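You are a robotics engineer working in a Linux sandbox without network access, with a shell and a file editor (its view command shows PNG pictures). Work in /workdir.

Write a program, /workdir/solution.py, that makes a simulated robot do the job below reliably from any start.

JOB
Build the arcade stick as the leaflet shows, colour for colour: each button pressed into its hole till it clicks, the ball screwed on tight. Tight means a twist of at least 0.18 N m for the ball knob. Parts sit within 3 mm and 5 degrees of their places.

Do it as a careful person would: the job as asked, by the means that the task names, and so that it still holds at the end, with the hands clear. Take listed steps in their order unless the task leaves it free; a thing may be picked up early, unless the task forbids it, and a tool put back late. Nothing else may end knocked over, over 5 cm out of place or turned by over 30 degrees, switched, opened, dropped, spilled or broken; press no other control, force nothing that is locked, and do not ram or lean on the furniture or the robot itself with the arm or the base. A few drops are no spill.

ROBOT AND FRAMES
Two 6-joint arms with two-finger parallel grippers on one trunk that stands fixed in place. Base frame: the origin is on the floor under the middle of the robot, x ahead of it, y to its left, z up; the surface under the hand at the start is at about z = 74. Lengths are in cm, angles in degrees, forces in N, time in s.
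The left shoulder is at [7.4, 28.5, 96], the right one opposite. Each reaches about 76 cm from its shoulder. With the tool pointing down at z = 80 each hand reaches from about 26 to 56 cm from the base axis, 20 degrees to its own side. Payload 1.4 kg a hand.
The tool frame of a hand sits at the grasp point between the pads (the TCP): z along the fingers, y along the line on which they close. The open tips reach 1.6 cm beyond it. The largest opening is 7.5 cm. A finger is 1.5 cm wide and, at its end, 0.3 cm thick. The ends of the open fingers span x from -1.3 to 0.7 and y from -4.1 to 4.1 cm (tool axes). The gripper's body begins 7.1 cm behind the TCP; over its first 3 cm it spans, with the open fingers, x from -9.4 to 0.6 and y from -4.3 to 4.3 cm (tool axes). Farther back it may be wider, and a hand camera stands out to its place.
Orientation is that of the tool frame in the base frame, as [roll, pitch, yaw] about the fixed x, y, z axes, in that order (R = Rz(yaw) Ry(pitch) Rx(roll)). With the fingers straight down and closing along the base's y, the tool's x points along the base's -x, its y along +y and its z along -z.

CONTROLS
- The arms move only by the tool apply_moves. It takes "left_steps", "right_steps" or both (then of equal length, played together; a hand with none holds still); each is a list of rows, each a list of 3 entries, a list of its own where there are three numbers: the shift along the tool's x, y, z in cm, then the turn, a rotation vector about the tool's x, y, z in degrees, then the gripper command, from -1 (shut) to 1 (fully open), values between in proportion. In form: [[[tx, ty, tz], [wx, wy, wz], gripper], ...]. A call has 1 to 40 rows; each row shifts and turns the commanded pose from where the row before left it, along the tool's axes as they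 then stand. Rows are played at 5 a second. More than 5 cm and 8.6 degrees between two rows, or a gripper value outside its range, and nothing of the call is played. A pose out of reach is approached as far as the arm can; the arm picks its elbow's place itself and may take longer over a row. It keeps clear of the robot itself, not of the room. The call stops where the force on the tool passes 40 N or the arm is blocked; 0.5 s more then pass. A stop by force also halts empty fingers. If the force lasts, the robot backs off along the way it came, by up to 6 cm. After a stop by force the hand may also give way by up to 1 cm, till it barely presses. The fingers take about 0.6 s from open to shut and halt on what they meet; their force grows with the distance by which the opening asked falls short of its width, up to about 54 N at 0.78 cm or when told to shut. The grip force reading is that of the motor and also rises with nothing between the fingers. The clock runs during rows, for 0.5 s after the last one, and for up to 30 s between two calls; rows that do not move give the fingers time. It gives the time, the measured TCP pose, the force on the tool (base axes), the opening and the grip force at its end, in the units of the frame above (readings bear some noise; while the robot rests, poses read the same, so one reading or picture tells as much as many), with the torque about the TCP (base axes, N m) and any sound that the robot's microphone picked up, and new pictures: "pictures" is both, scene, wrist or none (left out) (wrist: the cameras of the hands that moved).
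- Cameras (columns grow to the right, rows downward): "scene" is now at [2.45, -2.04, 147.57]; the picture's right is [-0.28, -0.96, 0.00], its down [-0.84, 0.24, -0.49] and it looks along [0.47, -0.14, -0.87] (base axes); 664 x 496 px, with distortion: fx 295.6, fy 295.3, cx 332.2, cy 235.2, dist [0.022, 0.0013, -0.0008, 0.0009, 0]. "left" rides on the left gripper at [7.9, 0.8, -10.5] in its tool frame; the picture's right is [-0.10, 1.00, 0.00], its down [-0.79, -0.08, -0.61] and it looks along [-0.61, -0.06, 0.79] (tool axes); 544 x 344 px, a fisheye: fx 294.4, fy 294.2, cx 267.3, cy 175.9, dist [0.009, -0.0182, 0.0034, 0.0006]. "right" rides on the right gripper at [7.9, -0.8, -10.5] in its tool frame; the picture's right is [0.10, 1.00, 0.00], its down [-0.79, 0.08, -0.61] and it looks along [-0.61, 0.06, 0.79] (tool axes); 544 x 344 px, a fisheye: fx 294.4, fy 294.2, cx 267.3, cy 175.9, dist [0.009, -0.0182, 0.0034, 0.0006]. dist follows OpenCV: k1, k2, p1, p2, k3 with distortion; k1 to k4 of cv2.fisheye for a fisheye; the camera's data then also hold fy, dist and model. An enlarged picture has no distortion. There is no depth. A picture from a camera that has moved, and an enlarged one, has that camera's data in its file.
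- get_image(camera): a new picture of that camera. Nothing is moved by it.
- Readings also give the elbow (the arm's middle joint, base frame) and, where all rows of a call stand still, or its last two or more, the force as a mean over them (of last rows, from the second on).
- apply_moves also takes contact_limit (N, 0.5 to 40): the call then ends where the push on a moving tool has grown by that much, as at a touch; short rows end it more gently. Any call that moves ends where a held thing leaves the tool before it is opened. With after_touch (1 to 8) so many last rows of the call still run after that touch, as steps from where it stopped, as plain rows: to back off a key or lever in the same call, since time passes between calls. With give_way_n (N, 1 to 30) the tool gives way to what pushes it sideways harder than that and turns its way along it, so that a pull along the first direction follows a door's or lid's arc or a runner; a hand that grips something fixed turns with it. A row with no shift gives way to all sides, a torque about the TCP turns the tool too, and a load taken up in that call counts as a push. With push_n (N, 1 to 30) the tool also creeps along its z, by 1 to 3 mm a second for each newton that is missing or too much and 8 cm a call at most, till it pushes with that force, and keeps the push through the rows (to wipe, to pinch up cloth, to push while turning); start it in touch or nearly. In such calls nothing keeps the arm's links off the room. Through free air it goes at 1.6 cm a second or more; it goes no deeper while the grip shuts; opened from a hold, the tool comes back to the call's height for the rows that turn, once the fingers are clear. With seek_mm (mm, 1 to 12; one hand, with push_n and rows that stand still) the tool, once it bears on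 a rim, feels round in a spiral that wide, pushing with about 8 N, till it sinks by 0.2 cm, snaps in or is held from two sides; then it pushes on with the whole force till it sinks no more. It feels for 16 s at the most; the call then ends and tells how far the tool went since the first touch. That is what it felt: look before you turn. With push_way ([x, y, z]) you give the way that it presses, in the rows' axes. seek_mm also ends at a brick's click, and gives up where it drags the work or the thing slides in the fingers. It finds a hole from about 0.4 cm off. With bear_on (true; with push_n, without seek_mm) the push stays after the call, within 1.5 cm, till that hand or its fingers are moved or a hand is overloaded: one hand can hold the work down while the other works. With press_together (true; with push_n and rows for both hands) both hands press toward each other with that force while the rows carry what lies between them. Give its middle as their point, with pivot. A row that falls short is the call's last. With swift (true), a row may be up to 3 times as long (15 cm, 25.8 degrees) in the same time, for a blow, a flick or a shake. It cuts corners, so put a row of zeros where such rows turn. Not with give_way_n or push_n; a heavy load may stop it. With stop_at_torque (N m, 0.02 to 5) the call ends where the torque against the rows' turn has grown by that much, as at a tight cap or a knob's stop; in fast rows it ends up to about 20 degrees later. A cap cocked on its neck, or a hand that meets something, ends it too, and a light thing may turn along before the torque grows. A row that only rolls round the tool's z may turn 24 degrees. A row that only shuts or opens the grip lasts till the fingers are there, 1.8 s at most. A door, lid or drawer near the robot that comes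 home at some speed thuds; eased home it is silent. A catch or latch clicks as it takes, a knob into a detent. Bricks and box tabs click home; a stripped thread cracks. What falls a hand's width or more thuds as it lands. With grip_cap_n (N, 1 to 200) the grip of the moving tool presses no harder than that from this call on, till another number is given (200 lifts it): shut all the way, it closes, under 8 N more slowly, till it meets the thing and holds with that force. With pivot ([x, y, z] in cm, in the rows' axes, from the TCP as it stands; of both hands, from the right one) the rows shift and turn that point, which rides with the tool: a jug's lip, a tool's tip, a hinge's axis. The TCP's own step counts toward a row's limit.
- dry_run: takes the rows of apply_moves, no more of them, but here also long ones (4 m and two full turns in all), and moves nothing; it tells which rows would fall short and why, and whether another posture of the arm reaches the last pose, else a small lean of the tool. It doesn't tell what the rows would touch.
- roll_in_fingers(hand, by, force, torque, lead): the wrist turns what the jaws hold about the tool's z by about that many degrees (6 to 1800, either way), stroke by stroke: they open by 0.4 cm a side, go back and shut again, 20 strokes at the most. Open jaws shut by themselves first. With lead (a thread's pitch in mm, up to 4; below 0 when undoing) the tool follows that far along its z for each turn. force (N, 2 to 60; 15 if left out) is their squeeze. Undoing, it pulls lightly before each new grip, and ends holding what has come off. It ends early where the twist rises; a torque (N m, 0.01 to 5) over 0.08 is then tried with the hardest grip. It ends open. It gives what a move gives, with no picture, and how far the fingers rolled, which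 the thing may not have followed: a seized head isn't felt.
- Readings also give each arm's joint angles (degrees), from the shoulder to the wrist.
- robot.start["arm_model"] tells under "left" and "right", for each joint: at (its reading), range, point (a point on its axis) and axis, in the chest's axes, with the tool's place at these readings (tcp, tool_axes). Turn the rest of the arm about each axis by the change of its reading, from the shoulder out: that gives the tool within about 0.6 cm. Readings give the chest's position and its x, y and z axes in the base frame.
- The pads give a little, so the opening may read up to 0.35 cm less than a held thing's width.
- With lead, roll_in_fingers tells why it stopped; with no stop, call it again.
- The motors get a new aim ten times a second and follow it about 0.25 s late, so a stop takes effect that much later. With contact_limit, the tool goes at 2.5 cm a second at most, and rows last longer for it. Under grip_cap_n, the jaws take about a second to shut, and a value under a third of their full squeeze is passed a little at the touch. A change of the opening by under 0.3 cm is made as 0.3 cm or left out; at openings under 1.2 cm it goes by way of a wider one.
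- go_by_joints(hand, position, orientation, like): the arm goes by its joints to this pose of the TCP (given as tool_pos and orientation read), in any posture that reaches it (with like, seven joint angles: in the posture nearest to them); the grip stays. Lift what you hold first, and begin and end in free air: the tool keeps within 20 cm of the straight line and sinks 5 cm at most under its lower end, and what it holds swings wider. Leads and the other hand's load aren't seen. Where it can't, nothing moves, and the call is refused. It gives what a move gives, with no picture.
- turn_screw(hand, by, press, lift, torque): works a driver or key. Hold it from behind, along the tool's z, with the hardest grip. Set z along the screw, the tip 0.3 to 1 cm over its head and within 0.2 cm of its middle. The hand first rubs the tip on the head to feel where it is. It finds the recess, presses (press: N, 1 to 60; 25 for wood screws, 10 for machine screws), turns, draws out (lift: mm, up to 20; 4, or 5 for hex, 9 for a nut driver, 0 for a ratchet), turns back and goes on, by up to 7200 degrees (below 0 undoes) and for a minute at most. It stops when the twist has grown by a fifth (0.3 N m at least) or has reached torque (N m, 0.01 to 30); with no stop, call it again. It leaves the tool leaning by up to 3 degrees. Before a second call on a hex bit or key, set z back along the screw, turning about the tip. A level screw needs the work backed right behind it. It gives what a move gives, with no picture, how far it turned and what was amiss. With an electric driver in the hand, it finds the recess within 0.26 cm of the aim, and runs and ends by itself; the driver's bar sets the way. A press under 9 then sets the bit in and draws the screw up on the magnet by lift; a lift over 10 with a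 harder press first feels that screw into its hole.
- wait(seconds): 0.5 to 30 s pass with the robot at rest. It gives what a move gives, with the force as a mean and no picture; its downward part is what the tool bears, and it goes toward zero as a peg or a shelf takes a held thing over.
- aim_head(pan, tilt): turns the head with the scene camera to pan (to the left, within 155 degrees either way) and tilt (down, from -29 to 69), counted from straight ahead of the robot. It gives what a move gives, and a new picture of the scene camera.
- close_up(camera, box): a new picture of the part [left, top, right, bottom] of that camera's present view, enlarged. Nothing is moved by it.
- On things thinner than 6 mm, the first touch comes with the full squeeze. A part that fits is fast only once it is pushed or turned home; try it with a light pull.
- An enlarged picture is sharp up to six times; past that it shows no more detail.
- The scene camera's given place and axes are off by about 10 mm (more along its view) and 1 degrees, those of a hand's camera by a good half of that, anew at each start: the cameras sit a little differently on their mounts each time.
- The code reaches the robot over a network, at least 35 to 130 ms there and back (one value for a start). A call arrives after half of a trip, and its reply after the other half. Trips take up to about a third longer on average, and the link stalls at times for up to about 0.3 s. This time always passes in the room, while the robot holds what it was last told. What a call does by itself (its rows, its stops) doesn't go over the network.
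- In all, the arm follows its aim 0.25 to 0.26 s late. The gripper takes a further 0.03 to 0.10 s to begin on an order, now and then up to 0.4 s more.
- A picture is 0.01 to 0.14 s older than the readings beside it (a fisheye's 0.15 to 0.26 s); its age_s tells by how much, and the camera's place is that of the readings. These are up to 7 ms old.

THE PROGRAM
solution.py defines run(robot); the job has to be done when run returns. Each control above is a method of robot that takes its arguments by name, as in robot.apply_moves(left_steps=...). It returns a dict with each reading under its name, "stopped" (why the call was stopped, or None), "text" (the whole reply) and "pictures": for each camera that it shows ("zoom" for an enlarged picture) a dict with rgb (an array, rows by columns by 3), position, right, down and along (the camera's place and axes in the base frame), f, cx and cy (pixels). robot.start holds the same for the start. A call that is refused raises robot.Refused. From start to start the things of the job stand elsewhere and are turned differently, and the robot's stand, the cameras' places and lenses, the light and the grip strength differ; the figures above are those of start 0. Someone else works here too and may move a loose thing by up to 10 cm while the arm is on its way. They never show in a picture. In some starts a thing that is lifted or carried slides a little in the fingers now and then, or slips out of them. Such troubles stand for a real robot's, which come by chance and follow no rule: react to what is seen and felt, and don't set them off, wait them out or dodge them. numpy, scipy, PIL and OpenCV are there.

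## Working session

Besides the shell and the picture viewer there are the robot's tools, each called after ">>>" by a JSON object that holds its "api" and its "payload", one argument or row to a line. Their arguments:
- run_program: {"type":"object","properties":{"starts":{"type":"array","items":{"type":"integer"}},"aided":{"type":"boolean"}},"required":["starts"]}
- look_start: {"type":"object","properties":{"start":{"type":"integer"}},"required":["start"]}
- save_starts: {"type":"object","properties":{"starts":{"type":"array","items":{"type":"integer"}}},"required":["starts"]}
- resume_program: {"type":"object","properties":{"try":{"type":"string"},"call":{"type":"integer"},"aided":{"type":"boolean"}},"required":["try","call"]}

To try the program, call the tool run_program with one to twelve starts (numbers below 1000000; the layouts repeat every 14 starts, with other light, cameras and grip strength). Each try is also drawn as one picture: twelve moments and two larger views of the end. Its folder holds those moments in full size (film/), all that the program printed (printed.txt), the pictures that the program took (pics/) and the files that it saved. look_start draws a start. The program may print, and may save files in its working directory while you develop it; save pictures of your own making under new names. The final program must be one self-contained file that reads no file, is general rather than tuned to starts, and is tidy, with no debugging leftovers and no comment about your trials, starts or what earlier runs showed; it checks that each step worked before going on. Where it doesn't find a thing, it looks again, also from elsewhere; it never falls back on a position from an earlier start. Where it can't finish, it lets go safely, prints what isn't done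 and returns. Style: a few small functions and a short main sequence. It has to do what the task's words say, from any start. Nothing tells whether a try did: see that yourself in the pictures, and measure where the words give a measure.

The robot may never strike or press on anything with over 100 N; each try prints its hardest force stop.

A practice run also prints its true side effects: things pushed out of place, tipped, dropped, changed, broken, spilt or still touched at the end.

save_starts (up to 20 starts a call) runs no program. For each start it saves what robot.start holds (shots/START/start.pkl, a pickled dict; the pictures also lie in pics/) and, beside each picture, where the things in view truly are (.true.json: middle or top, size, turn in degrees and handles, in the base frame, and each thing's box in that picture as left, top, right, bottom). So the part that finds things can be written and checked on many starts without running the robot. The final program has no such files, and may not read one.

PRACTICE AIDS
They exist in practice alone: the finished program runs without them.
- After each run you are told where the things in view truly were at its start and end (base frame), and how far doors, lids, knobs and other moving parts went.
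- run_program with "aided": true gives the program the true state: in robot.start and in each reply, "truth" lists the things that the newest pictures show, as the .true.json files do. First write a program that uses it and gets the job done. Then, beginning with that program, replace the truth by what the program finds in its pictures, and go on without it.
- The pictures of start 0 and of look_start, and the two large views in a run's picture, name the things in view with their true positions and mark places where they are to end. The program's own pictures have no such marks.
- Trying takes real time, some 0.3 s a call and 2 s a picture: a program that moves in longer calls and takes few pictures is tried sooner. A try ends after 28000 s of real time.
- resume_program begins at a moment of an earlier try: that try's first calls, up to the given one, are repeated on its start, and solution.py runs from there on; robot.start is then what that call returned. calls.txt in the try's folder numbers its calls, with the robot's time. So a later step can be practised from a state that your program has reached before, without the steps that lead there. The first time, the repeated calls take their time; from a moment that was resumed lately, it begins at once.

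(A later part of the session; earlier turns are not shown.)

View /workdir/runs/045_start133/film.png

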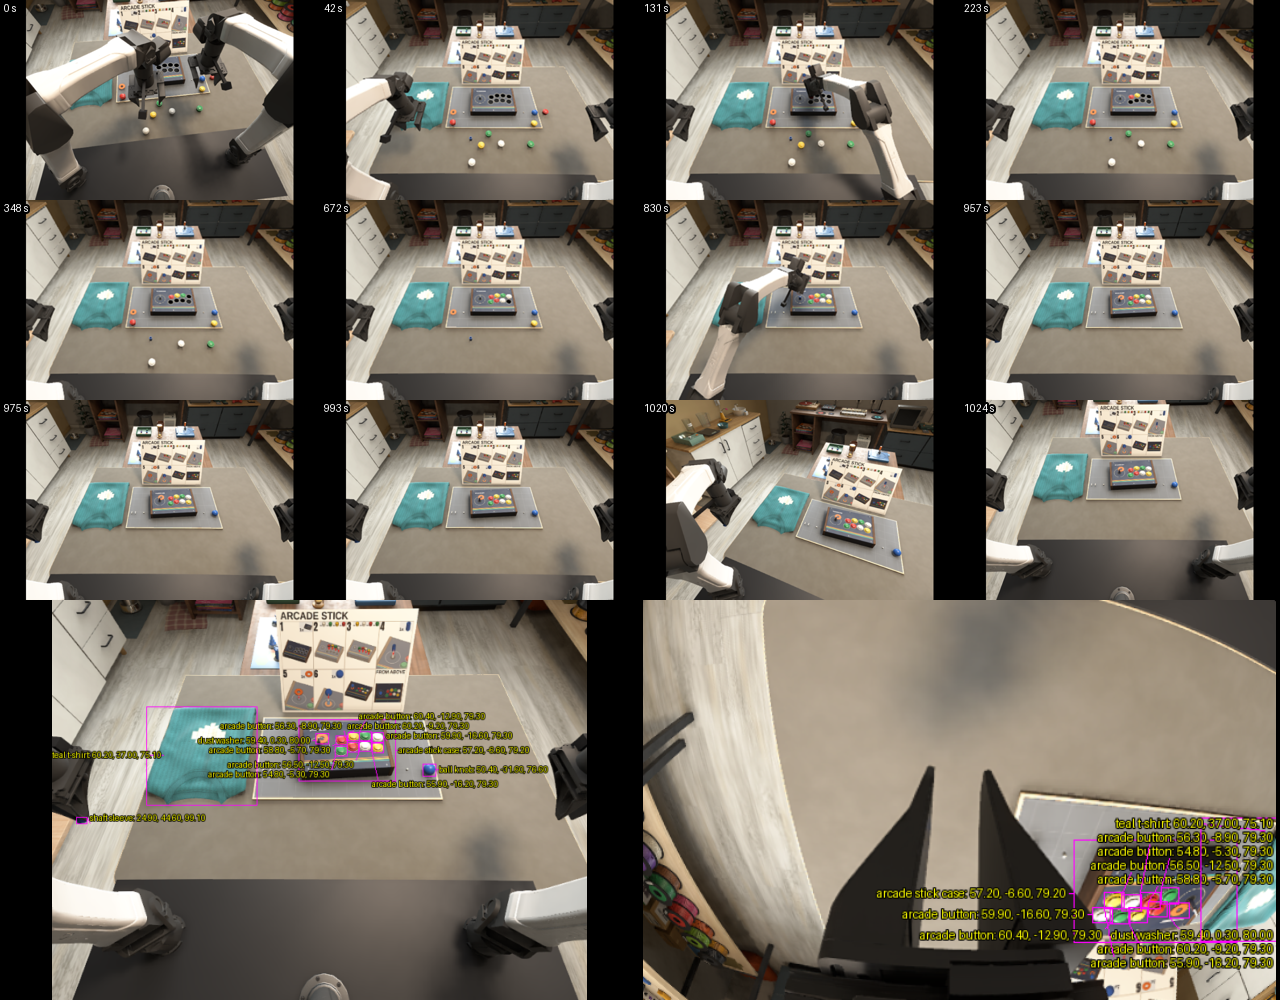

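```bash
cd /workdir; sed -n 520,1000p dev/core.py
```

```text
        self.play([self.sent], **options)


# ---------------------------------------------------------------- parts in pictures

class Shape:
    """A turned part. Its profile runs counter-clockwise, as (radius, height above its foot)."""

    def __init__(self, name, profile, lying=None):
        corners = np.array(profile, float)
        self.name, self.lying = name, lying
        self.radius, self.height = corners.max(0)
        fine = np.vstack([np.linspace(a, b, int(np.linalg.norm(b - a) / 0.12) + 2)[:-1]
                          for a, b in zip(corners, np.roll(corners, -1, 0))])
        along = unit(np.roll(fine, -1, 0) - fine)
        around = np.array([level(a) for a in range(0, 360, 4)])
        self.skin = fine[:, None, :1] * around + fine[:, None, 1:] * UP
        self.normals = along[:, None, 1:] * around - along[:, None, :1] * UP
        before = np.roll(along, 1, 0)
        self.creases = ((before[:, 0] * along[:, 1] - before[:, 1] * along[:, 0] > 0.4) & (fine[:, 0] > 0.05))[:, None]
        self.tangents = np.cross(UP, around) + 0 * self.skin
        solid = cv2.fillPoly(np.zeros((500, 500), np.uint8), [np.int32(corners * 100 + 20)], 1)
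        solid[:, :20] = solid[:, 20:21]
        self.solid = cv2.erode(solid, np.ones((3, 3)))

    def hidden(self, points, eye):
        path = points[:, None] + np.arange(0.04, 4, 0.06)[:, None] * unit(eye - points)[:, None]
        cells = np.clip(np.array([path[..., 2], np.hypot(path[..., 0], path[..., 1])]) * 100 + 20.5, 0, 499)
        return self.solid[tuple(cells.astype(int))].any(1)

    def outline(self, eye):
        """The points where the surface turns away from the eye or has a crease, and their normals."""
        facing = (self.normals * (eye - self.skin)).sum(2, keepdims=True)
        points, normals = [], []
        for axis in (0, 1):
            other = np.roll(facing, 1, axis)
            edge = (facing * other < 0)[..., 0] & (np.hypot(self.skin[..., 0], self.skin[..., 1]) > 0.05)
            share = abs(facing) / (abs(facing) + abs(other) + 1e-9)
            points.append((self.skin + axis * share * (np.roll(self.skin, 1, 1) - self.skin))[edge])
            normals.append((self.normals + share * (np.roll(self.normals, 1, axis) - self.normals))[edge])
        crease = self.creases & (np.minimum(facing, np.roll(facing, 1, 0))[..., 0] > 0.12 * np.linalg.norm(eye))
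        points.append(self.skin[crease])
        normals.append(np.cross(self.tangents[crease], eye - self.skin[crease]))
        points, normals = np.vstack(points), unit(np.vstack(normals))
        even = np.unique(np.floor(points / 0.1 + 0.37), axis=0, return_index=True)[1]
        seen = even[~self.hidden(points[even], eye)]
        return points[seen], normals[seen]

    def face(self, eye):
        """Points spread over the side that the eye sees."""
        squarely = (self.normals * unit(eye - self.skin)).sum(2) > 0.25
        points = self.skin[squarely & (np.hypot(self.skin[..., 0], self.skin[..., 1]) > 0.4)]
        points = points[::len(points) // 150 + 1]
        return points[~self.hidden(points, eye)]

    def resting(self, spot, heading=None):
        """The pose with its middle over a spot of a surface: standing, or lying toward a heading."""
        if heading is None:
            return pose(spot)
        tilt, height = self.lying
        R = turn(UP * heading) @ turn([0, tilt, 0])
        return pose(spot + UP * height - R[:, 2] * self.height / 2, R)

    def tumbled(self, spot):
        """Poses with its middle over a spot of a surface, tilted every way."""
        middle = UP * self.height / 2
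        return [pose(spot + middle, turn(tilt * level(a))) @ pose(-middle)
                for tilt in range(15, 180, 15) for a in np.arange(0, 360, 18 / np.sin(np.radians(tilt)))]

    def flipped(self, T):
        return T @ pose(UP * self.height, turn([180, 0, 0]))


BUTTON = Shape("button", [(0, 0), (1.26, 0), (1.457, 0.24), (1.457, 2.0), (1.65, 2.0), (1.65, 2.22), (1.518, 2.36),
                          (1.29, 2.36), (1.29, 2.2), (1.23, 2.2)]
               + [(1.23 * k, 3.0 - 0.32 * k * k) for k in np.linspace(1, 0, 7)], lying=(83.5, 1.6))
SLEEVE = Shape("sleeve", [(0.465, 0), (0.7, 0), (0.7, 2.6), (0.465, 2.6)], lying=(90, 0.7))
WASHER = Shape("washer", [(0.746, 0), (1.9, 0), (1.9, 0.22), (0.746, 0.22)])
BALL_CENTRE = 1.58  # above the flat about its bore
BALL = Shape("ball", [(0, 0)] + [(1.75 * np.sin(a), BALL_CENTRE - 1.75 * np.cos(a))
                                 for a in np.linspace(0.445, np.pi, 40)])


def rolled(centre, tilt, heading):
    """The pose of a ball that has rolled off its flat toward a heading."""
    return pose(centre, turn(UP * heading) @ turn([0, tilt, 0])) @ pose(-UP * BALL_CENTRE)


class Fingertips:
    """The outer edges of the fingers' ends, in the tool's frame."""
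    height = 0.0

    def __init__(self, width):
        width += 0.21 * (width > 0.5)  # the pads stand proud of the fingers
        edge = np.array([(0.455 - 0.18 * z, z) for z in np.arange(0, 1.41, 0.05)]
                        + [(0.19, 1.45), (0.176, 1.5), (0.148, 1.56), (0.12, 1.605), (0.08, 1.63)])
        self.points = np.vstack([np.insert(edge * [side, 1] + [side * width / 2, 0], 0, 0.55, 1) for side in (-1, 1)])
        self.along = np.vstack([np.insert(np.gradient(edge, axis=0) * [side, 1], 0, 0, 1) for side in (-1, 1)])

    def outline(self, eye):
        return self.points, unit(np.cross(self.along, eye - self.points))


# Per colour: its range of hues and its least strength.
HUES = {"red": (-25, 11, 0.36), "orange": (3, 50, 0.22), "yellow": (33, 70, 0.36),
        "green": (85, 165, 0.36), "blue": (200, 250, 0.36)}


def tinted(rgb, colour):
    """Which of these pixels have the colour."""
    hsv = cv2.cvtColor(np.float32(np.minimum(rgb, 255)).reshape(1, -1, 3), cv2.COLOR_RGB2HSV).reshape(rgb.shape)
    hue, strength, light = np.moveaxis(hsv, -1, 0)
    if colour == "white":
        return (strength < 0.3) & (light > 40)
    low, high, least = HUES[colour]
    return ((hue - low) % 360 < high - low) & (strength > least) & (light > 22)


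def colour_share(view, shape, T, colour):
    """How much of a part at pose T has the colour, leaving out what glare has bleached."""
    points = apply(T, shape.face(apply(inv(T), view.T[:3, 3])))
    uv = view.pixel(points[view.shows(points)])
    if len(uv) == 0:
        return 0.0
    rgb = sample(view.rgb, uv)
    right = tinted(rgb, colour) & view.inside(uv)
    return right.mean() / max((right | (rgb.min(1) < 140)).mean(), 0.08)


def trace(view, shape, T):
    """The outline of a part at pose T: its points, their pixels and the way across it there."""
    camera = inv(T) @ view.T
    points, normals = shape.outline(camera[:3, 3])
    shown = view.shows(apply(T, points))
    points, normals = points[shown], normals[shown]
    return points, view.pixel(points, camera), unit((normals @ camera[:3, :3])[:, :2])


def edge_field(rgb, sigma):
    """The direction of the picture's edges, as the cosine and sine of twice their angle."""
    dy, dx = np.gradient(blur(rgb, max(1.0, sigma / 3)), axis=(0, 1))
    xx, yy, xy = (dx * dx).sum(2), (dy * dy).sum(2), (dx * dy).sum(2)
    return blur(np.dstack([xx - yy, 2 * xy]) / (xx + yy + 12)[..., None], sigma)


def search(view, shape, poses, span, depths=(0,), colour=None):
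    """Slides each pose, at each depth, across the line of sight by up to `span`; gives the likeliest ones first."""
    sight = poses[0][:3, 3] - view.T[:3, 3]
    side = unit(np.cross(sight, view.T[:3, 1]))
    steps = np.arange(-span, span + 0.01, 0.1)
    shifts = np.array(list(itertools.product(steps, steps, depths))) @ [side, unit(np.cross(sight, side)), unit(sight)]
    field = edge_field(view.rgb, 0.05 * view.f / np.linalg.norm(sight))
    tint = np.float32(tinted(view.rgb, colour)) if colour else None
    found = []
    for T in poses:
        points, _, across = (a[::2] for a in trace(view, shape, T))
        doubled = np.c_[across[:, 0] ** 2 - across[:, 1] ** 2, 2 * across[:, 0] * across[:, 1]]
        uv = view.pixel(apply(T, points) + shifts[:, None])
        score = ((sample(field, uv) * doubled).sum(2) * view.inside(uv)).mean(1)
        if colour:
            face = apply(T, shape.face(apply(inv(T), view.T[:3, 3]))[::4])
            score += 0.3 * sample(tint, view.pixel(face + shifts[:, None])).mean(1)
        best = score.reshape(-1, len(depths)).argmax(0) * len(depths) + np.arange(len(depths))
        found += [(score[k], shifted(T, shifts[k])) for k in best]
    return [T for _, T in sorted(found, key=lambda pair: -pair[0])]


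def find_edges(image, uv, across, reach):
    """Looks `reach` pixels to either side of each pixel for the strongest sharp step of colour."""
    steps = np.arange(-reach - 4.5, reach + 4.6, 0.5)
    line = sample(image, uv[:, None] + steps[:, None] * across[:, None])
    slope, steps = np.linalg.norm(line[:, 4:] - line[:, :-4], axis=2), steps[9:-9]
    far_low, low, top, high, far_high = (slope[:, 7 + k:][:, :len(steps)] for k in (-7, -1, 0, 1, 7))
    peak = (top >= low) & (top >= high) & (top > 7) & (top > 1.8 * np.minimum(far_low, far_high))
    best = np.arange(len(uv)), (peak * top * (1 - 0.6 * (steps / (reach + 0.1)) ** 2)).argmax(1)
    offset = steps + 0.25 * np.clip((high - low) / (2 * top - low - high + 1e-6), -1, 1)
    return uv + offset[best][:, None] * across, peak.any(1)


def fit_part(view, shape, T, doubt):
    """Moves a part's pose till its outline fits; also tells what share of the outline does."""
    image, middle = blur(view.rgb, 0.8), pose(UP * shape.height / 2)
    per_cm = view.f / np.linalg.norm(T[:3, 3] - view.T[:3, 3])
    x, doubt = np.zeros(6), np.array(doubt, float)

    def moved(x):
        tilt = (x[3:] * doubt[3:]) @ T[:3, :3] * [1, 1, 0]
        return pose(x[:3] * doubt[:3]) @ T @ middle @ pose(R=turn(tilt)) @ inv(middle)

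    for reach in np.maximum(per_cm * np.array([0.12, 0.09, 0.06, 0.04]), 2).round():
        points, uv, across = trace(view, shape, moved(x))
        found, good = find_edges(image, uv, across, reach)
        good &= view.inside(uv)

        def misses(x):
            return ((view.pixel(apply(moved(x), points)) - found) * across).sum(1)[good]

        x = least_squares(lambda x: np.r_[soft(misses(x) / (0.15 * reach + 0.1)), x], x, max_nfev=10).x
    return moved(x), (abs(misses(x)) < max(0.8, 0.03 * per_cm)).sum() / max(len(points), 30)


def best_fit(view, shape, colour, poses, span, depths, doubt):
    """The pose within `span` of one of these (the likeliest first), and the shares of its outline and face that fit."""
    def distance(T):
        return np.linalg.norm(apply(T, UP * shape.height / 2) - view.T[:3, 3])

    guesses = search(view, shape, poses[:1], span, (0,), colour) + search(view, shape, poses, span, depths, colour)[:10]
    fits = [fit_part(view, shape, T, doubt) for T in guesses]
    T, share = max(fits, key=lambda fit: fit[1] - 0.1 * abs(distance(fit[0]) - distance(poses[0])))
    return T, share, colour_share(view, shape, T, colour)


def see(view, shape, colour, poses, span, depths=(0,), doubt=(0.4, 0.4, 0.4, 2, 2, 2)):
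    """The pose of a part that is about at one of these poses, or None."""
    T, share, tint = best_fit(view, shape, colour, poses, span, depths, doubt)
    least_share, least_tint = (0.47, 0.7) if colour == "white" else (0.55, 0.3)
    return T if share > (least_share if tint > least_tint else 1 if shape is BUTTON else 0.8) else None


# ---------------------------------------------------------------- the head's camera

BUTTON_COLOURS = ("red", "yellow", "green", "white")
BOARD_MIDDLE, BOARD_HALF = np.array([-0.8, 0.0]), np.array([16.0, 27.5])
WASHER_LIFT = 0.8  # a washer is taken to lie this much above its ground, as on a stand; the fingers feel the rest
CELL = 0.15  # the size of a cell in the map of the table


class Part:
    def __init__(self, shape, colour, T):
        self.shape, self.colour, self.T = shape, colour, T

    def __str__(self):
        return f"{self.colour} {self.shape.name}"

    @property
    def middle(self):
        return apply(self.T, UP * self.shape.height / 2)

    @property
    def likenesses(self):
        """The poses that look the same: sleeve and washer have no top or bottom."""
        return [self.T, self.shape.flipped(self.T)] if self.shape in (SLEEVE, WASHER) else [self.T]


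def floor_z(point):
    """The height of what lies under a point: the case, the board or the table."""
    if (abs(point[:2]) < CASE_HALF).all():
        return 0.0
    return BOARD_Z if (abs(point[:2] - BOARD_MIDDLE) < BOARD_HALF + 0.5).all() else TABLE_Z


def grounded(view, uv, height):
    """Where the thing at this pixel is, if it is that high above what it rests on."""
    for z in (0.0, BOARD_Z, TABLE_Z):
        point = view.on_plane(uv, z + height)
        if floor_z(point) >= z:
            return point


def grid(xs, ys, step):
    return np.stack(np.meshgrid(np.arange(*xs, step), np.arange(*ys, step), 0.0, indexing="ij"), -1)[:, :, 0]


def best_match(image, templates):
    """The score, the index and the corner of the template (with its mask) that matches best."""
    found = []
    for index, (template, mask) in enumerate(templates):
        match = np.nan_to_num(cv2.matchTemplate(image, template, cv2.TM_CCOEFF_NORMED, mask=np.uint8(mask)), posinf=0)
        found.append((match.max(), index, np.unravel_index(match.argmax(), match.shape)))
    return max(found)


class Head:
    """The scene camera. It is used while the arms are parked."""

    def __init__(self, robot):
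        self.robot, self.lens, self.to_case = robot, None, None
        self.aims = itertools.cycle(((0, 50), (-20, 45), (20, 45), (0, 60)))

    def turn(self):
        pan, tilt = next(self.aims)
        self.lens = self.robot.aim_head(pan=pan, tilt=tilt)["pictures"]["scene"]

    def find_case(self, filled):
        """Finds the case where it last was or, failing that, anywhere; gives a close view of it."""
        for attempt in range(self.to_case is None, 6):
            if attempt > 1:
                self.turn()
            if attempt:
                self.to_case = inv(self.guess_case(filled))
            view = self.look(np.zeros(3), 11)
            if attempt:
                swing_to_panel(view, 2.25, filled)
            if fit_panel(view, (3, 3)) > 360:
                self.to_case = view.T @ inv(camera_pose(self.lens))
                return view
        raise Trouble("the case was not found")

    def guess_case(self, filled):
        """About where the case is, in the base frame."""
        view = View(self.robot.get_image(camera="scene")["pictures"]["scene"])
        table, window = grid((25, 100), (-55, 55), 0.3) + UP * (74 - TABLE_Z), grid((-15, 15), (-15, 15), 0.3)
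        turns = turn(np.outer(np.arange(-45, 46, 3), UP))
        panels = [panel_colours(window @ R, filled) for R in turns]
        _, index, corner = best_match(sample(view.rgb, view.pixel(table)), [(blur(c, 0.8), m) for c, m in panels])
        return pose(table[corner] - window[0, 0], turns[index])

    def look(self, point, half_angle):
        T = self.to_case @ camera_pose(self.lens)
        view = enlarge(self.robot, "scene", self.lens, apply(inv(T), point), half_angle)
        view.T = T
        return view

    def read_leaflet(self):
        """The buttons' colours, hole by hole, from the drawing that shows the stick from above."""
        window, scales = grid((-4.5, 4.5), (-6, 6), 0.07), np.arange(0.3, 0.41, 0.015)
        drawings = []
        for scale in scales:
            points = window / scale
            disc = np.linalg.norm(points[..., None, :] - HOLES, axis=-1).min(-1) < 1.5
            paper = (abs(points[..., :2]) > CASE_HALF + [0.4, 0]).any(-1)
            drawings.append((np.float32(disc | paper), (abs(points[..., :2]) < CASE_HALF + [2, 0.8]).all(-1)))
        sheet = np.array([(0.3, 0, 0.92), (0, 1, 0), (0, 0, 0)]) * [[1.1], [1], [1]]
        middle = np.array([24.5, -13.0, -2.5])
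        for span in (12, 18, 28):
            view = self.look(middle, span)
            flat = sample(view.rgb, view.pixel(middle + grid((-span, span), (-1.5 * span, 1.5 * span), 0.07) @ sheet))
            score, index, corner = best_match(flat.max(2), drawings)
            spots = np.int32(corner + (HOLES * scales[index] - window[0, 0])[:, :2] / 0.07)
            shares = np.array([[tinted(flat[r - 3:r + 4, c - 3:c + 4], colour).mean() for colour in BUTTON_COLOURS]
                               for r, c in spots])
            if score > 0.6 and (shares.max(1) > 0.7).all():
                return [BUTTON_COLOURS[k] for k in shares.argmax(1)]
        raise Trouble("the leaflet could not be read")


def patchiness(mask, least_cells):
    """How much of a part's size the mask fills about each cell, leaving out specks and wide stretches."""
    disc = cv2.getStructuringElement(cv2.MORPH_ELLIPSE, (least_cells, least_cells))
    mask = np.float32(cv2.morphologyEx(np.uint8(mask), cv2.MORPH_OPEN, disc))
    return blur(mask, 1.0 / CELL) * (blur(mask, 2.5 / CELL) < 0.5)


def roundness(field, radius):
    """How well the edges about each cell follow a circle."""
    x, y, _ = np.moveaxis(grid((-2.4, 2.41), (-2.4, 2.41), CELL), -1, 0)
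    weight = np.exp(-((np.hypot(x, y) - radius) / 0.1) ** 2)
    kernels = np.float32(np.array([y * y - x * x, 2 * x * y]) * weight / weight.sum() / radius ** 2)
    return sum(cv2.filter2D(field[..., k], -1, kernels[k]) for k in (0, 1))


def survey(eye):
    """Everything on the table that could be a part, the likeliest first: its score (over 1 if clear), colour and place.

    Strong colours give a part away; the pale parts are also told by their round outline.
    """
    view = eye.look(np.array([-18.0, 0, TABLE_Z]), 34)
    uv = view.pixel(grid((-43, 16), (-52, 52), CELL) + UP * (TABLE_Z + 2))
    rgb = sample(view.rgb, uv)
    field, rgb = edge_field(rgb, 0.5), blur(np.minimum(rgb, 255), 0.7)
    around = cv2.medianBlur(np.uint8(rgb), 81) + 1.0
    whiteness = tinted(rgb, "white") * rgb.min(2) / around.mean(2)
    scores = {colour: patchiness(tinted(rgb, colour), 4) / 0.22 for colour in ("red", "yellow", "green")}
    scores["blue"] = patchiness(tinted(rgb, "blue") | tinted(100 * rgb / around, "blue"), 4) / 0.08
    scores["orange"] = (roundness(field, WASHER.radius) + roundness(field, 0.75)) / 1.6
    scores["white"] = np.maximum(patchiness(whiteness > 1.3, 9) / 0.3,
                                 roundness(field, 1.62) / 0.65 * (blur(np.float32(whiteness > 0.85), 0.7 / CELL) > 0.6))
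    blobs = []
    for colour, score in scores.items():
        peaks = (score > 0.7) & (score == cv2.dilate(score, np.ones((25, 25)))) & view.inside(uv, 8)
        blobs += [(s, colour, grounded(view, pixel, 1.8)) for s, pixel in zip(score[peaks], uv[peaks])]
    return sorted(blobs, key=lambda blob: -blob[0])


def find_bore(view, centre, supposed):
    """The way from the ball's centre to its bore: as the picture shows it by a dark spot, or else as supposed."""
    sight = unit(view.T[:3, 3] - centre)
    side = unit(np.cross(sight, view.T[:3, 1]))
    u, v, _ = grid((-1, 1), (-1, 1), 0.035).reshape(-1, 3).T
    u, v = (a[np.hypot(u, v) < 0.99] for a in (u, v))
    ways = np.c_[u, v, np.sqrt(1 - u * u - v * v)] @ [side, np.cross(sight, side), sight]
    light, near = sample(view.rgb.max(2), view.pixel(centre + 1.6 * ways)), ways @ ways.T
    inner, outer = (zone @ light / zone.sum(1) for zone in (near > 0.985, abs(near - 0.95) < 0.02))
    return ways[(inner / outer).argmin()] if (inner / outer).min() < 0.55 else supposed


def inspect(eye, shape, colour, point, bore):
    """The loose part near this point, seen from close up, or None. A ball that shows no bore has it toward `bore`."""
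    view, spot = eye.look(point, 9), np.r_[point[:2], floor_z(point)]
    poses = [shape.resting(spot)] + [shape.resting(spot, a) for a in range(0, 360, 6) if shape.lying]
    T = see(view, shape, colour, poses, 1.2, doubt=(0.2, 0.2, 0.2, 0.2, 0.2, 8))
    if T is None:
        if shape is not BUTTON:
            return None
        T, share, tint = best_fit(view, shape, colour, shape.tumbled(spot), 1.2, (0,), (0.3, 0.3, 0.3, 8, 8, 8))
        if share < 0.56 or tint < 0.7:
            return None
    if shape is BALL:
        centre = apply(T, UP * BALL_CENTRE)
        bore = find_bore(view, centre, bore)
        centre = grounded(view, view.pixel(centre), BALL_CENTRE if bore[2] < -0.99 else BALL.radius)
        return Part(shape, colour, rolled(centre, angle(bore, -UP), heading_of(-bore)))
    middle = Part(shape, colour, T).middle
    height = shape.height / 2 + WASHER_LIFT * (shape is WASHER) if abs(T[2, 2]) > 0.9 else shape.lying[1]
    return Part(shape, colour, shifted(T, grounded(view, view.pixel(middle), height) - middle))


def caught(head, shape, colour):
    """The sleeve or the washer if it has caught on its way down the shaft, or None."""
    spots = [STICK + UP * z for z in (2.45, 1.8, 1.2, 0.6)]
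    poses = [pose(spot) for spot in spots] + [T for T in shape.tumbled(spots[0]) if T[2, 2] > 0.7]
    T = see(head.look(spots[0], 6), shape, colour, poses, 0.5, doubt=(0.2, 0.2, 0.2, 8, 8, 8))
    return None if T is None else Part(shape, colour, T)


# ---------------------------------------------------------------- planning

# Per part: the height at which it is held, and how far beyond the TCP that is.
HOLDS = {BUTTON: (2.1, 0.9), SLEEVE: (1.4, 1.2), WASHER: (0.1, 1.15), BALL: (BALL_CENTRE, 0.6)}
# Per part, the height of its foot: where it meets its seat, where it is let go and where it ends.
LEVELS = {BUTTON: (0.0, -0.8, -2.0), SLEEVE: (3.5, 1.2, -0.1), WASHER: (3.5, 1.2, 0.0), BALL: (3.5, 3.1, 2.5)}
SHORTFALLS = {BUTTON: 0.15, SLEEVE: 0.7, WASHER: 0.3, BALL: 0.2}  # how much higher it may be let go if it sticks
HIGHEST = {BUTTON: -0.35, SLEEVE: 0.3, WASHER: 0.3, BALL: 3.6}  # with its foot below this, it is in its seat
PUSHES = {BUTTON: 5.0, SLEEVE: 3.0, WASHER: 2.5, BALL: 2.5}  # N, the most that is used to get it there
PICK_ROOM, SEAT_ROOM = 1.7, 0.6  # by how much the fingers open wider than a part
LEANS = np.arange(-180, 180, 4)
SPINS = pose(R=turn(np.outer(np.arange(-180, 180, 7.5), UP)))
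DICE = np.random.default_rng(0)
SIGHT_LINE = np.vstack([np.linspace((7.9, 0.8 * y, -10.5), (2.6, 1.2 * y, -3.3), 5) for y in (-1, 1)])
FIXTURES = [(*STICK[:2], 0.5, 3.5), (-6.8, 18, 0.8, BOARD_Z + 0.9), (-6.8, -18, 0.8, BOARD_Z + 0.9)]
STOPOVERS = ([(-6.3, y) for y in (-10, -5, 0, 5, 10)] + [(-13.3, y) for y in range(-24, 25, 6)]
             + [(x, y) for x in (-20, -26, -32) for y in range(-24, 25, 6)])


def clearance(points, posts):
    """How far these points are from table, board, case, leaflet and posts (x, y, radius, top)."""
    def box(middle, half, top):
        gaps = np.concatenate([abs(points[..., :2] - middle) - half, points[..., 2:] - top], -1)
        return np.linalg.norm(np.maximum(gaps, 0), axis=-1) + np.minimum(gaps.max(-1), 0)

    x, y, z = np.moveaxis(points, -1, 0)
    gaps = [z - TABLE_Z, 20 - x, box(0, CASE_HALF, 0), box(BOARD_MIDDLE, BOARD_HALF, BOARD_Z)]
    return np.min(gaps + [np.maximum(np.hypot(x - a, y - b) - radius, z - top) for a, b, radius, top in posts], 0)


def awkwardness(arm, tools, width, posts):
    """How poor each of these poses of the tool is for this arm; infinite where it can't be used."""
    q = arm.joints(tools)
    slack = np.minimum(arm.leeway(q), arm.leeway(arm.joints(shifted(tools, 4 * UP))) + 1)
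    usable = (slack > 0.1) & (tools[..., 2, 2] < 0.1)
    tools, q = tools[usable], q[usable]
    points = apply(forward(q), hand_points(width))
    x, _, z = np.moveaxis(points + arm.shoulder[:3, 3], -1, 0)
    gap = np.min([clearance(apply(tools, np.vstack([hand_points(width), SIGHT_LINE])), posts).min(-1),
                  np.maximum(x - TRUNK_FRONT, z - TRUNK_TOP).min(-1),
                  np.linalg.norm(points[..., :2], axis=-1).min(-1) - SHOULDER_ROOM], 0)
    costs = np.full(slack.shape, np.inf)
    costs[usable] = (np.where(gap > -0.15, 0.4 / np.maximum(gap, 0.012), np.inf)
                     + 5 / np.maximum(slack[usable] - 3, 0.15)
                     + (q[:, 4] / 70) ** 2 + (q[:, 5] / 110) ** 2 + 1 + tools[:, 2, 2])
    return costs


def best_spin(arm, T, hold, width, posts):
    """The pose T of a turned part, spun about its axis as suits the hand that has it in this hold."""
    costs = awkwardness(arm, T @ SPINS @ inv(hold), width, posts)
    if np.isinf(costs.min()):
        raise Trouble(f"the {arm.side} hand has no room there")
    return T @ SPINS[costs.argmin()]


def free_spots(posts):
    """Where a part may be put down for a new grip, the roomiest first."""
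    spots = [np.array([x, y, floor_z(np.array([x, y]))]) for x, y in STOPOVERS]
    room = [min(np.hypot(spot[0] - x, spot[1] - y) - radius for x, y, radius, _ in posts) for spot in spots]
    return [spots[k] for k in np.argsort(room)[::-1] if room[k] > (2.2 if spots[k][2] == 0 else 3.5)]


def first_leg(arms, part, seat, stops, posts, whim):
    """The easiest way of a part to its seat, with new grips at these stops where they help.
```

```bash
cd /workdir; sed -n 1000,1479p dev/core.py
```

```text
    Gives its cost and, for its first leg, the arm, the part's pose in the tool's frame,
    its pose at the start and that at the stop, which is None for the seat.
    """
    shape, starts = part.shape, part.likenesses
    height, depth = HOLDS[shape]
    holds = [inv(tool_pose(UP * height, 0, lean, depth)) for lean in LEANS]
    grasps = SPINS @ np.linalg.inv(holds)[:, None]
    places = [shifted(pose(seat), UP * LEVELS[shape][1]), *stops, *starts]
    rooms = [SEAT_ROOM] + [PICK_ROOM] * (len(places) - 1)
    costs = np.array([[awkwardness(arm, T @ grasps, 2 * shape.radius + room, posts).min(1)
                       for T, room in zip(places, rooms)] for arm in arms])
    flatness = np.maximum(abs(LEANS) - 28, 0) / 7 if shape is WASHER else np.maximum(abs(LEANS - 8) - 32, 0) / 10
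    costs[:, 0] += np.where(flatness < 2.7, flatness ** 2, np.inf)  # the more it leans, the less the camera sees
    legs = 4 + costs[:, :, None] + costs[:, None, :-len(starts)]  # by arm, from, to, lean
    if shape is BALL:  # only when it has stood on its flat is its bore surely upright
        legs[:, np.array(places)[:, 2, 2] < 0.99, 0] = np.inf
    to_go = np.r_[0, np.full(len(stops), np.inf)]
    for _ in range(3):
        to_go = np.minimum(to_go, (legs.min((0, 3))[:-len(starts)] + to_go).min(1))
    totals = legs[:, -len(starts):] + to_go[:, None] + DICE.uniform(0, whim, (len(arms), 1, 1, len(LEANS)))
    totals[:, :, 0] += 5 * whim
    arm, start, stop, lean = np.unravel_index(totals.argmin(), totals.shape)
    return totals.min(), arms[arm], holds[lean], starts[start], places[stop] if stop else None


def stopovers(shape, posts):
    """The poses in which a part may be put down for a new grip: the plain ones, and those of the last resort."""
    spots = free_spots(posts)
    standing, low = [shape.resting(spot) for spot in spots], [spot for spot in spots[:8] if spot[2] < 0]
    if shape is WASHER:
        return [], [pose(spot + UP * WASHER_LIFT) for spot in spots if spot[2] < 0]
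    if shape is BALL:
        return standing, [rolled(spot + UP * BALL.radius, tilt, a)
                          for spot in low[:6] for tilt in (60, 120) for a in range(0, 360, 60)]
    return standing, [shape.resting(spot, a) for spot in low for a in range(0, 360, 45)]


def plan(arms, parts, seat, posts, whim):
    """The first leg for the part that is easiest to bring; `whim` favours other ways, above all a new grip."""
    plain, others = stopovers(parts[0].shape, posts)
    for stops, enough in (([], 13), (plain, 26), (plain + others, np.inf)):
        ways = [first_leg(arms, part, seat, stops, apart_from(part, posts), whim) + (part,) for part in parts]
        cost, *leg = min(ways, key=lambda way: way[0])
        if cost < enough:
            return leg
    raise Trouble(f"no hand can bring the {parts[0]} to its place")


def apart_from(part, posts):
    return [post for post in posts if np.linalg.norm(post[:2] - part.middle[:2]) > post[2] + 0.3]


# ---------------------------------------------------------------- using a hand's camera

def sight_panel(arm, swing, lean, distance, span):
    """Looks at the panel from one side, if the arm gets there; tells whether its model has learnt from that."""
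    heading = heading_of(-arm.base[:3, 3]) + swing
    T, sight = tool_pose(np.zeros(3), heading, lean), turn(UP * heading) @ turn([0, 70 - lean, 0])[:, 0]
    poses = [shifted(T, -d * sight - (T @ arm.mount)[:3, 3]) for d in range(distance, 60)]
    reachable = [q for q in arm.joints(np.array(poses)) if arm.leeway(q) > 6]
    if not reachable:
        return False
    arm.play(reachable[:1])
    view = arm.look(np.zeros(3), 32 if distance < 40 else 22)
    swing_to_panel(view, span if arm.sightings else 12)
    found = fit_panel(view) > 300
    if found:
        arm.learn(view)
    return found


def calibrate(arm):
    """Learns from pictures of the panel, from afar at first, where the hand's camera truly is."""
    sides = [(0, 40, 42), (0, 25, 30), (-35, 25, 26), (0, 15, 42), (35, 25, 26),
             (30, 45, 20), (0, 45, 17), (-30, 45, 20)]
    for span in (5.25, 12):
        sides = [side for side in sides if not sight_panel(arm, *side, span)]
    arm.park()
    if len(arm.sightings) < 3:
        raise Trouble(f"the {arm.side} hand's camera did not find the case")


def find_fingers(arm):
    """Learns where the fingertips are in the camera's view, with the table behind them."""
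    for heading in (0, 20, -20):
        arm.play([backward(tool_pose(np.array([26.0, 0, -4]), heading, 0))])
        gap = np.eye(4)
        for width, span, depths in ((0, 2.0, np.arange(-1, 1.1, 0.5)), (6, 0.3, np.arange(-2.5, 2.5, 0.1))):
            arm.set_grip(width)
            view, tips = arm.look(apply(arm.tool @ gap, UP * 1.2), 18), Fingertips(arm.width)
            fits = [fit_part(view, tips, T, (0.2, 0.2, 0.2, 0.3, 0.3, 0.3))
                    for T in search(view, tips, [arm.tool @ gap], span, depths)[:5]]
            T, share = max(fits, key=lambda fit: fit[1])
            gap = inv(arm.tool) @ T
        if share > 0.82:
            arm.mount = inv(gap) @ arm.mount
            return
    raise Trouble(f"the {arm.side} fingertips were not seen")


def find_panel(arm, point):
    """Corrects the arm's pose by the panel's marks about a point; tells whether they were found."""
    view = arm.look(point, 32)
    believed = view.T
    slide_to_panel(view, 1.2)
    fitting = fit_panel(view, (0.4, 1.0), (8, 5, 3, 2.5))
    correction = view.T @ inv(believed)
    found = fitting > 45 and np.linalg.norm(to_vector(correction)[3:]) < 2.5
    if found:
        arm.offset = correction @ arm.offset
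    return found


def find_part(arm, part, span):
    """Corrects the arm's pose by the sight of a part."""
    view = arm.look(part.middle, 17)
    doubt = (0.4, 0.4, 0.4) + ((0.01, 0.01, 0.01) if part.shape is BALL else (0.5, 0.5, 8))
    T = see(view, part.shape, part.colour, [part.T], span, np.linspace(-span, span, 7) * 0.8, doubt)
    if T is None:
        raise Trouble(f"the {part} is not where it was")
    arm.offset = part.T @ inv(T) @ arm.offset


def find_hold(arm, part):
    """Measures how the part sits in the fingers; tells whether that is about as was thought."""
    shape = part.shape
    view = arm.look(apply(arm.tool @ arm.hold, UP * shape.height / 2), 14)
    view.jaws, pinch = (arm.tool, arm.width), pose(UP * HOLDS[shape][1])
    turns = [turn([0, pitch, 0]) @ turn(roll * np.cross([0, 1, 0], arm.hold[:3, 2]))
             for pitch in ((0,) if shape is BALL else (0, -8, 8, -16, 16))
             for roll in ((0, -7, 7) if shape is WASHER else (0,))]
    guesses = arm.tool @ pinch @ pose(R=np.array(turns)) @ inv(pinch) @ arm.hold
    doubt = np.repeat([0.4, 0.1 if shape is BALL else 4], 3)
    T = see(view, shape, part.colour, guesses, 0.7, np.linspace(-0.6, 0.6, 5), doubt)
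    if T is None or (abs(apply(inv(arm.tool @ pinch) @ T, UP * HOLDS[shape][0])) > (1.0, 0.3, 1.0)).any():
        raise Trouble(f"the {part} is not properly in the fingers")
    change, arm.hold = to_vector(inv(arm.tool @ arm.hold) @ T), inv(arm.tool) @ T
    return np.linalg.norm(change[:3]) < 0.7 and np.linalg.norm(change[3:]) < 6


# ---------------------------------------------------------------- handling parts

def pick(arm, part, hold, posts):
    """Takes a part so that it has this pose in the tool's frame."""
    width = 2 * part.shape.radius
    part.T = best_spin(arm, part.T, hold, width + PICK_ROOM, posts)
    grasp = part.T @ inv(hold)
    arm.set_grip(width + PICK_ROOM)
    arm.travel(shifted(grasp, 4 * UP))
    find_part(arm, part, 1.5)
    if part.shape is WASHER:  # its last stretch goes by feel: where it lies flat, the fingertips meet the ground
        grasp = shifted(grasp, 0.9 * UP)
    arm.move(shifted(grasp, 0.5 * UP))
    arm.settle(grasp, 0.25)
    find_part(arm, part, 0.5)
    arm.settle(grasp, (0.2, 0.2, 0.15))
    arm.hold = hold
    if part.shape is WASHER and feel_down(arm, part.T[:3, 3], 1.5, 0) > 0.15:
        arm.play([arm.sent + wind_up(arm.q, -2 * UP)])
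    hold = inv(arm.tool) @ part.T
    arm.set_grip(0, grip_cap_n=25)
    if abs(arm.width + 0.15 - width) > 0.3:
        arm.set_grip(width + PICK_ROOM)
        raise Trouble(f"the fingers missed the {part}")
    arm.hold = shifted(hold, (0, -apply(hold, UP * HOLDS[part.shape][0])[1], 0))


def feel_down(arm, goal, push, widest):
    """Lowers the held part's foot to a goal; tells by how much it fell short.

    Where the part catches, the hand bears straight down with up to `push` and then stirs, up to `widest`.
    """
    aim, slack, error = arm.sent, arm.sent - arm.q, goal - (arm.tool @ arm.hold)[:3, 3]
    lead = load = radius = 0.0
    for _ in range(60):
        down = np.clip(0.6 - lead, 0, max(0.25, -lead))
        aim = arm.nudged(aim, np.r_[np.clip(0.7 * error[:2], -0.2, 0.2) * (error[2] < -0.35), -down])
        stirs = [arm.nudged(aim, radius * level(a)) - aim for a in range(0, 720, 60) if radius] + [np.zeros(6)]
        arm.play(aim + wind_up(arm.q, -load * UP) + stirs + FRICTION * np.sign(stirs))
        before, error = error, goal - (arm.tool @ arm.hold)[:3, 3]
        lead += down - (error[2] - before[2])
        if lead < 0.55:
            load, radius = max(load - 0.5, 0), 0.0
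        elif load < push:
            load += 0.5
        else:
            radius += 0.04
        if error[2] > -0.1 or radius > widest:
            break
    arm.play([arm.q + slack])
    return -error[2] if np.hypot(*error[:2]) < 0.6 else np.inf


def release(arm, width):
    arm.set_grip(width)
    arm.hold = None
    arm.move(shifted(arm.tool, 3 * UP))


def put_down(arm, part, T):
    """Sets the held part down at a pose, by feel."""
    arm.travel(shifted(T @ inv(arm.hold), 1.5 * UP))
    arm.settle(shifted(T @ inv(arm.hold), UP), 0.3)
    feel_down(arm, T[:3, 3] - 1.5 * UP, 1.5, 0)
    release(arm, 2 * part.shape.radius + PICK_ROOM)


def line_up(arm, part, seat, posts):
    """Brings the held part just over its seat; gives the pose to lower it to, or None if it slid meanwhile."""
    (mouth, deep, _), width = LEVELS[part.shape], 2 * part.shape.radius + SEAT_ROOM
    T = best_spin(arm, pose(seat + UP * deep), arm.hold, width, posts)

    def held_as_planned():
        return find_hold(arm, part) and np.isfinite(awkwardness(arm, T[None] @ inv(arm.hold), width, posts)[0])

    hover = max(mouth + 2 - deep, 3.5 - (T @ inv(arm.hold) @ arm.mount)[2, 3])
    arm.travel(shifted(T @ inv(arm.hold), UP * hover))
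    if not find_panel(arm, seat + UP * mouth):
        raise Trouble("the case is not where it was")
    if not held_as_planned():
        return None
    over = shifted(T @ inv(arm.hold), UP * (mouth + 0.8 - deep))
    arm.move(shifted(over, 0.3 * UP))
    arm.settle(over, (0.15, 0.15, 0.3))
    if arm.camera[2, 3] > 2.5:
        find_panel(arm, seat + UP * mouth)
    if not held_as_planned():
        return None
    arm.settle(shifted(T @ inv(arm.hold), UP * (mouth + 0.8 - deep)), (0.2, 0.2, 0.4))
    return T


def lower(arm, part, goal):
    """Lowers the held part into its seat; tells whether it got there."""
    try:
        return feel_down(arm, goal, PUSHES[part.shape], 0.3) < SHORTFALLS[part.shape]
    except Trouble:  # a part that catches and then jumps in can set off the force stop
        miss = (arm.tool @ arm.hold)[:3, 3] - goal
        if miss[2] > 0.1 or np.hypot(*miss[:2]) > 0.3:
            raise
        return True


def insert(arm, part, seat, posts):
    """Puts the held part into its hole or onto the shaft."""
    for _ in range(4):
        T = line_up(arm, part, seat, posts)
        if T is not None and lower(arm, part, T[:3, 3]):
            release(arm, 2 * part.shape.radius + SEAT_ROOM)
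            return
    raise Misfit(f"the {part} would not go in")


def press(arms, hole, posts):
    """Presses a button with the shut fingers, harder and harder till it clicks."""
    tip = pose((-0.45, 0, -1.6))
    tools = np.array([tool_pose(hole + UP, a, lean) @ tip for a in range(-90, 90, 5) for lean in range(0, 70, 2)])
    costs = np.array([awkwardness(arm, tools, 0, posts) + 4 * tools[:, 2, 2] for arm in arms])
    if np.isinf(costs.min()):
        raise Trouble("no hand can press the button")
    arm, T = arms[costs.min(1).argmin()], tools[costs.min(0).argmin()]
    arm.set_grip(0, grip_cap_n=200)
    arm.travel(shifted(T, UP * max(1.5, 3.5 - (T @ arm.mount)[2, 3])))
    if not find_panel(arm, hole):
        raise Trouble("the case is not where it was")
    arm.move(shifted(T, 0.4 * UP))
    arm.settle(shifted(T, 0.2 * UP), (0.2, 0.2, 0.3))
    q = arm.joints(T) + arm.sent - arm.q
    resting = q + wind_up(q, -5 * UP)
    arm.play([resting] * 2, pace=2)
    for force in range(15, 28, 3):
        arm.play([q + wind_up(q, -force * UP), resting], pace=4.9)
        if "snap" in arm.sounds:
            break
    arm.play([q], pace=2)


LIGHT_GRIP, FIRM_GRIP, HARD_GRIP = 25, 36, 52  # N; the pads slip on the ball before the thread can come to harm
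DRAG, TIGHT = 0.15, 0.35  # N m, as read: the most that a free ball takes, the least that a tight one does


def widest_stroke(arms, posts):
    """The arm and the tool's poses for the longest clockwise turn of the ball."""
    strokes = []
    for arm, lean in itertools.product(arms, range(24, 57, 4)):
        tools = np.array([tool_pose(STICK + UP * 4.1, a, lean, HOLDS[BALL][1]) for a in range(120, -121, -5)])
        usable = np.flatnonzero(awkwardness(arm, tools, 4.8, posts) < 4.5)
        for run in np.split(usable, np.flatnonzero(np.diff(usable) > 1) + 1):
            spare = max(len(run) - 19, 0) // 2
            strokes.append((min(len(run), 19) - lean / 8, arm, tools[run[spare:spare + 19]]))
    _, arm, tools = max(strokes, key=lambda stroke: stroke[0])
    if len(tools) < 3:
        raise Trouble("no hand can turn the ball")
    return arm, tools


def twist(arm, tools, grip):
    """Grips the ball, turns it through these poses and lets go; gives the torque that it took at the end."""
    slack = arm.sent - arm.q
    try:
        arm.set_grip(0, grip_cap_n=grip)
        if abs(arm.width - 3.3) > 0.3:
            raise Trouble("the fingers missed the ball")
        arm.play(arm.joints(shifted(tools, -0.5 * UP)) + slack)
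        loaded = arm.twist
    finally:
        arm.set_grip(4.8)
    return loaded - arm.twist


def screw(arms, ball, posts):
    """Turns the ball in long strokes while it is free, and in short, firm ones till it is tight."""
    arm, tools = widest_stroke(arms, posts)
    tools = shifted(tools, ball.middle + UP * (HOLDS[BALL][0] - BALL.height / 2 - 4.1) - STICK)
    arm.set_grip(4.8)
    arm.travel(shifted(tools[0], 3 * UP))
    find_part(arm, ball, 1.2)
    arm.move(tools[0])
    free, tight, grip = False, 0, FIRM_GRIP
    for count in range(12 * 72 // (len(tools) - 1)):
        arm.settle(tools[0], 0.25)
        if count % 4 == 0 or not free:
            find_part(arm, ball, 0.5)
            arm.settle(tools[0], 0.25)
        stroke = tools if free else tools[:7]
        torque = twist(arm, stroke[1:], LIGHT_GRIP if free else grip)
        if free or torque < DRAG:
            free, tight = torque < DRAG, 0
        elif torque < TIGHT:  # the pads slipped too soon
            grip = min(grip + 4, HARD_GRIP)
        else:
            tight += 1
        if tight == 2:
            return
        arm.move(*stroke[::-1])
    raise Trouble("the ball did not get tight")
# ---------------------------------------------------------------- the job

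def attempt(step, *arguments):
    """Tells whether a step worked."""
    try:
        step(*arguments)
    except Trouble as trouble:
        print(f"Setback: {trouble}.")
        return False
    return True


class Job:
    def __init__(self, robot):
        self.arms = [Arm(robot, side) for side in ("left", "right")]
        self.head, self.fitted, self.posts = Head(robot), [], FIXTURES
        self.bore = -UP  # where the loose ball's bore is thought to point

    def step_back(self):
        """Parks the arms and finds the case anew; gives a close view of it."""
        for arm in self.arms:
            if not any(attempt(arm.park) for _ in range(3)):
                raise Trouble(f"the {arm.side} arm is stuck")
        view = self.head.find_case(min(len(self.fitted), len(HOLES)))
        case = inv(self.head.to_case)
        for arm in self.arms:
            arm.base = inv(pose(case[:3, 3], turn(UP * heading_of(case[:3, 0])))) @ arm.shoulder
        return view

    def prepare(self):
        """Gets to know the hands; gives the buttons' colours."""
        for arm in self.arms:
            arm.play([arm.parking])
        self.head.turn()
        self.step_back()
        colours = self.head.read_leaflet()
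        for arm in self.arms:
            calibrate(arm)
            find_fingers(arm)
            arm.park()
        return colours

    def find(self, shape, colour):
        """The loose parts of this kind. Notes what stands in the hands' way."""
        for eye in (self.head, *self.arms):
            blobs = [(score, tint, point) for score, tint, point in survey(eye)
                     if all(np.linalg.norm((point - part.middle)[:2]) > 2.4 for part in self.fitted)]
            if eye is self.head:
                self.posts = (FIXTURES + [(*point[:2], 1.9, point[2] + 1.4)
                                          for score, _, point in blobs if score > 1 and floor_z(point) < 0]
                              + [(*part.middle[:2], radius, top) for part in self.fitted[:len(HOLES)]
                                 for radius, top in ((1.6, 0.25), (1.2, 0.75))])
                if shape in (SLEEVE, WASHER) and (part := caught(eye, shape, colour)):
                    return [part]
            parts = []
            for score, _, point in [blob for blob in blobs if blob[1] == colour][:8]:
                if (score > 1 or not parts) and (eye is self.head or floor_z(point) < 0):
                    parts += filter(None, [inspect(eye, shape, colour, point, self.bore)])
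            if parts:
                return parts
        self.head.turn()
        raise Trouble(f"no loose {colour} {shape.name} is in sight")

    def seated(self, shape, colour, seat):
        """The part as it sits in its hole or on the shaft, or None."""
        poses = [pose(seat + UP * z) for z in np.arange(LEVELS[shape][2], HIGHEST[shape] - 0.16, 0.1)]
        T, share, tint = best_fit(self.step_back(), shape, colour, poses, 0, (0,), (0.03, 0.03, 0.3, 1, 1, 1))
        return Part(shape, colour, T) if share > (0.38 if tint > 0.6 else 0.52) and T[2, 3] < HIGHEST[shape] else None

    def carry(self, shape, colour, seat, failures):
        """Carries a part to its seat, or a stage nearer. If that fails, it puts the part back."""
        parts = self.find(shape, colour)
        if failures < 3:  # what lies on the panel is taken first
            parts = [part for part in parts if floor_z(part.middle) == 0] or parts
        arm, hold, T, stop, part = plan(self.arms, parts, seat, self.posts, whim=2 * max(failures - 1, 0))
        part, self.posts = Part(shape, colour, T), apart_from(part, self.posts)
        pick(arm, part, hold, self.posts)
        offset, arm.offset = arm.offset, np.eye(4)
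        try:
            if stop is None:
                insert(arm, part, seat, self.posts)
            else:
                put_down(arm, part, best_spin(arm, stop, arm.hold, 2 * shape.radius + PICK_ROOM, self.posts))
                self.bore = -stop[:3, 2] if shape is BALL else -UP
        except Trouble as trouble:
            if shape is BALL and isinstance(trouble, Misfit):  # it may have rolled: turning it over shows its bore
                self.bore = UP
            if arm.width > shape.radius:
                arm.offset = offset
                if not attempt(put_down, arm, part, part.T):
                    release(arm, OPEN)
            raise

    def bring(self, shape, colour, seat):
        """Gets a part into its hole or onto the shaft."""
        failures = 0
        for _ in range(20):
            part = self.seated(shape, colour, seat)
            if part:
                return part
            failures = 0 if attempt(self.carry, shape, colour, seat, failures) else failures + 1
        raise Trouble(f"the {colour} {shape.name} could not be fitted")

    def fit_button(self, colour, hole):
        for arm in self.arms:
            arm.sounds = ""
        for _ in range(4):
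            part = self.bring(BUTTON, colour, hole)
            if any("snap" in arm.sounds for arm in self.arms):
                self.fitted.append(part)
                return
            attempt(press, self.arms, hole, self.posts)
        raise Trouble(f"the {part} did not click")

    def slip_on(self, shape, colour):
        self.fitted.append(self.bring(shape, colour, STICK))

    def fit_ball(self, colour):
        tight = False
        for _ in range(8):
            ball = self.bring(BALL, colour, STICK)
            if tight and ball.T[2, 3] < LEVELS[BALL][2] + 0.25:
                self.fitted.append(ball)
                return
            tight = attempt(screw, self.arms, ball, self.posts)
        raise Trouble("the ball could not be screwed tight")


def run(robot):
    job = Job(robot)
    try:
        for colour, hole in zip(job.prepare(), HOLES):
            job.fit_button(colour, hole)
        job.slip_on(SLEEVE, "blue")
        job.slip_on(WASHER, "orange")
        job.bring(SLEEVE, "blue", STICK)  # in case the washer has drawn it off
        job.fit_ball("blue")
        print("The arcade stick is built.")
    except (Trouble, robot.Refused) as trouble:
        parts = [f"button {k + 1}" for k in range(len(HOLES))] + ["sleeve", "washer", "ball"]
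        print(f"Given up, as {trouble}. Not done: {', '.join(parts[len(job.fitted):])}.")
        for arm in job.arms:
            attempt(arm.park)
```

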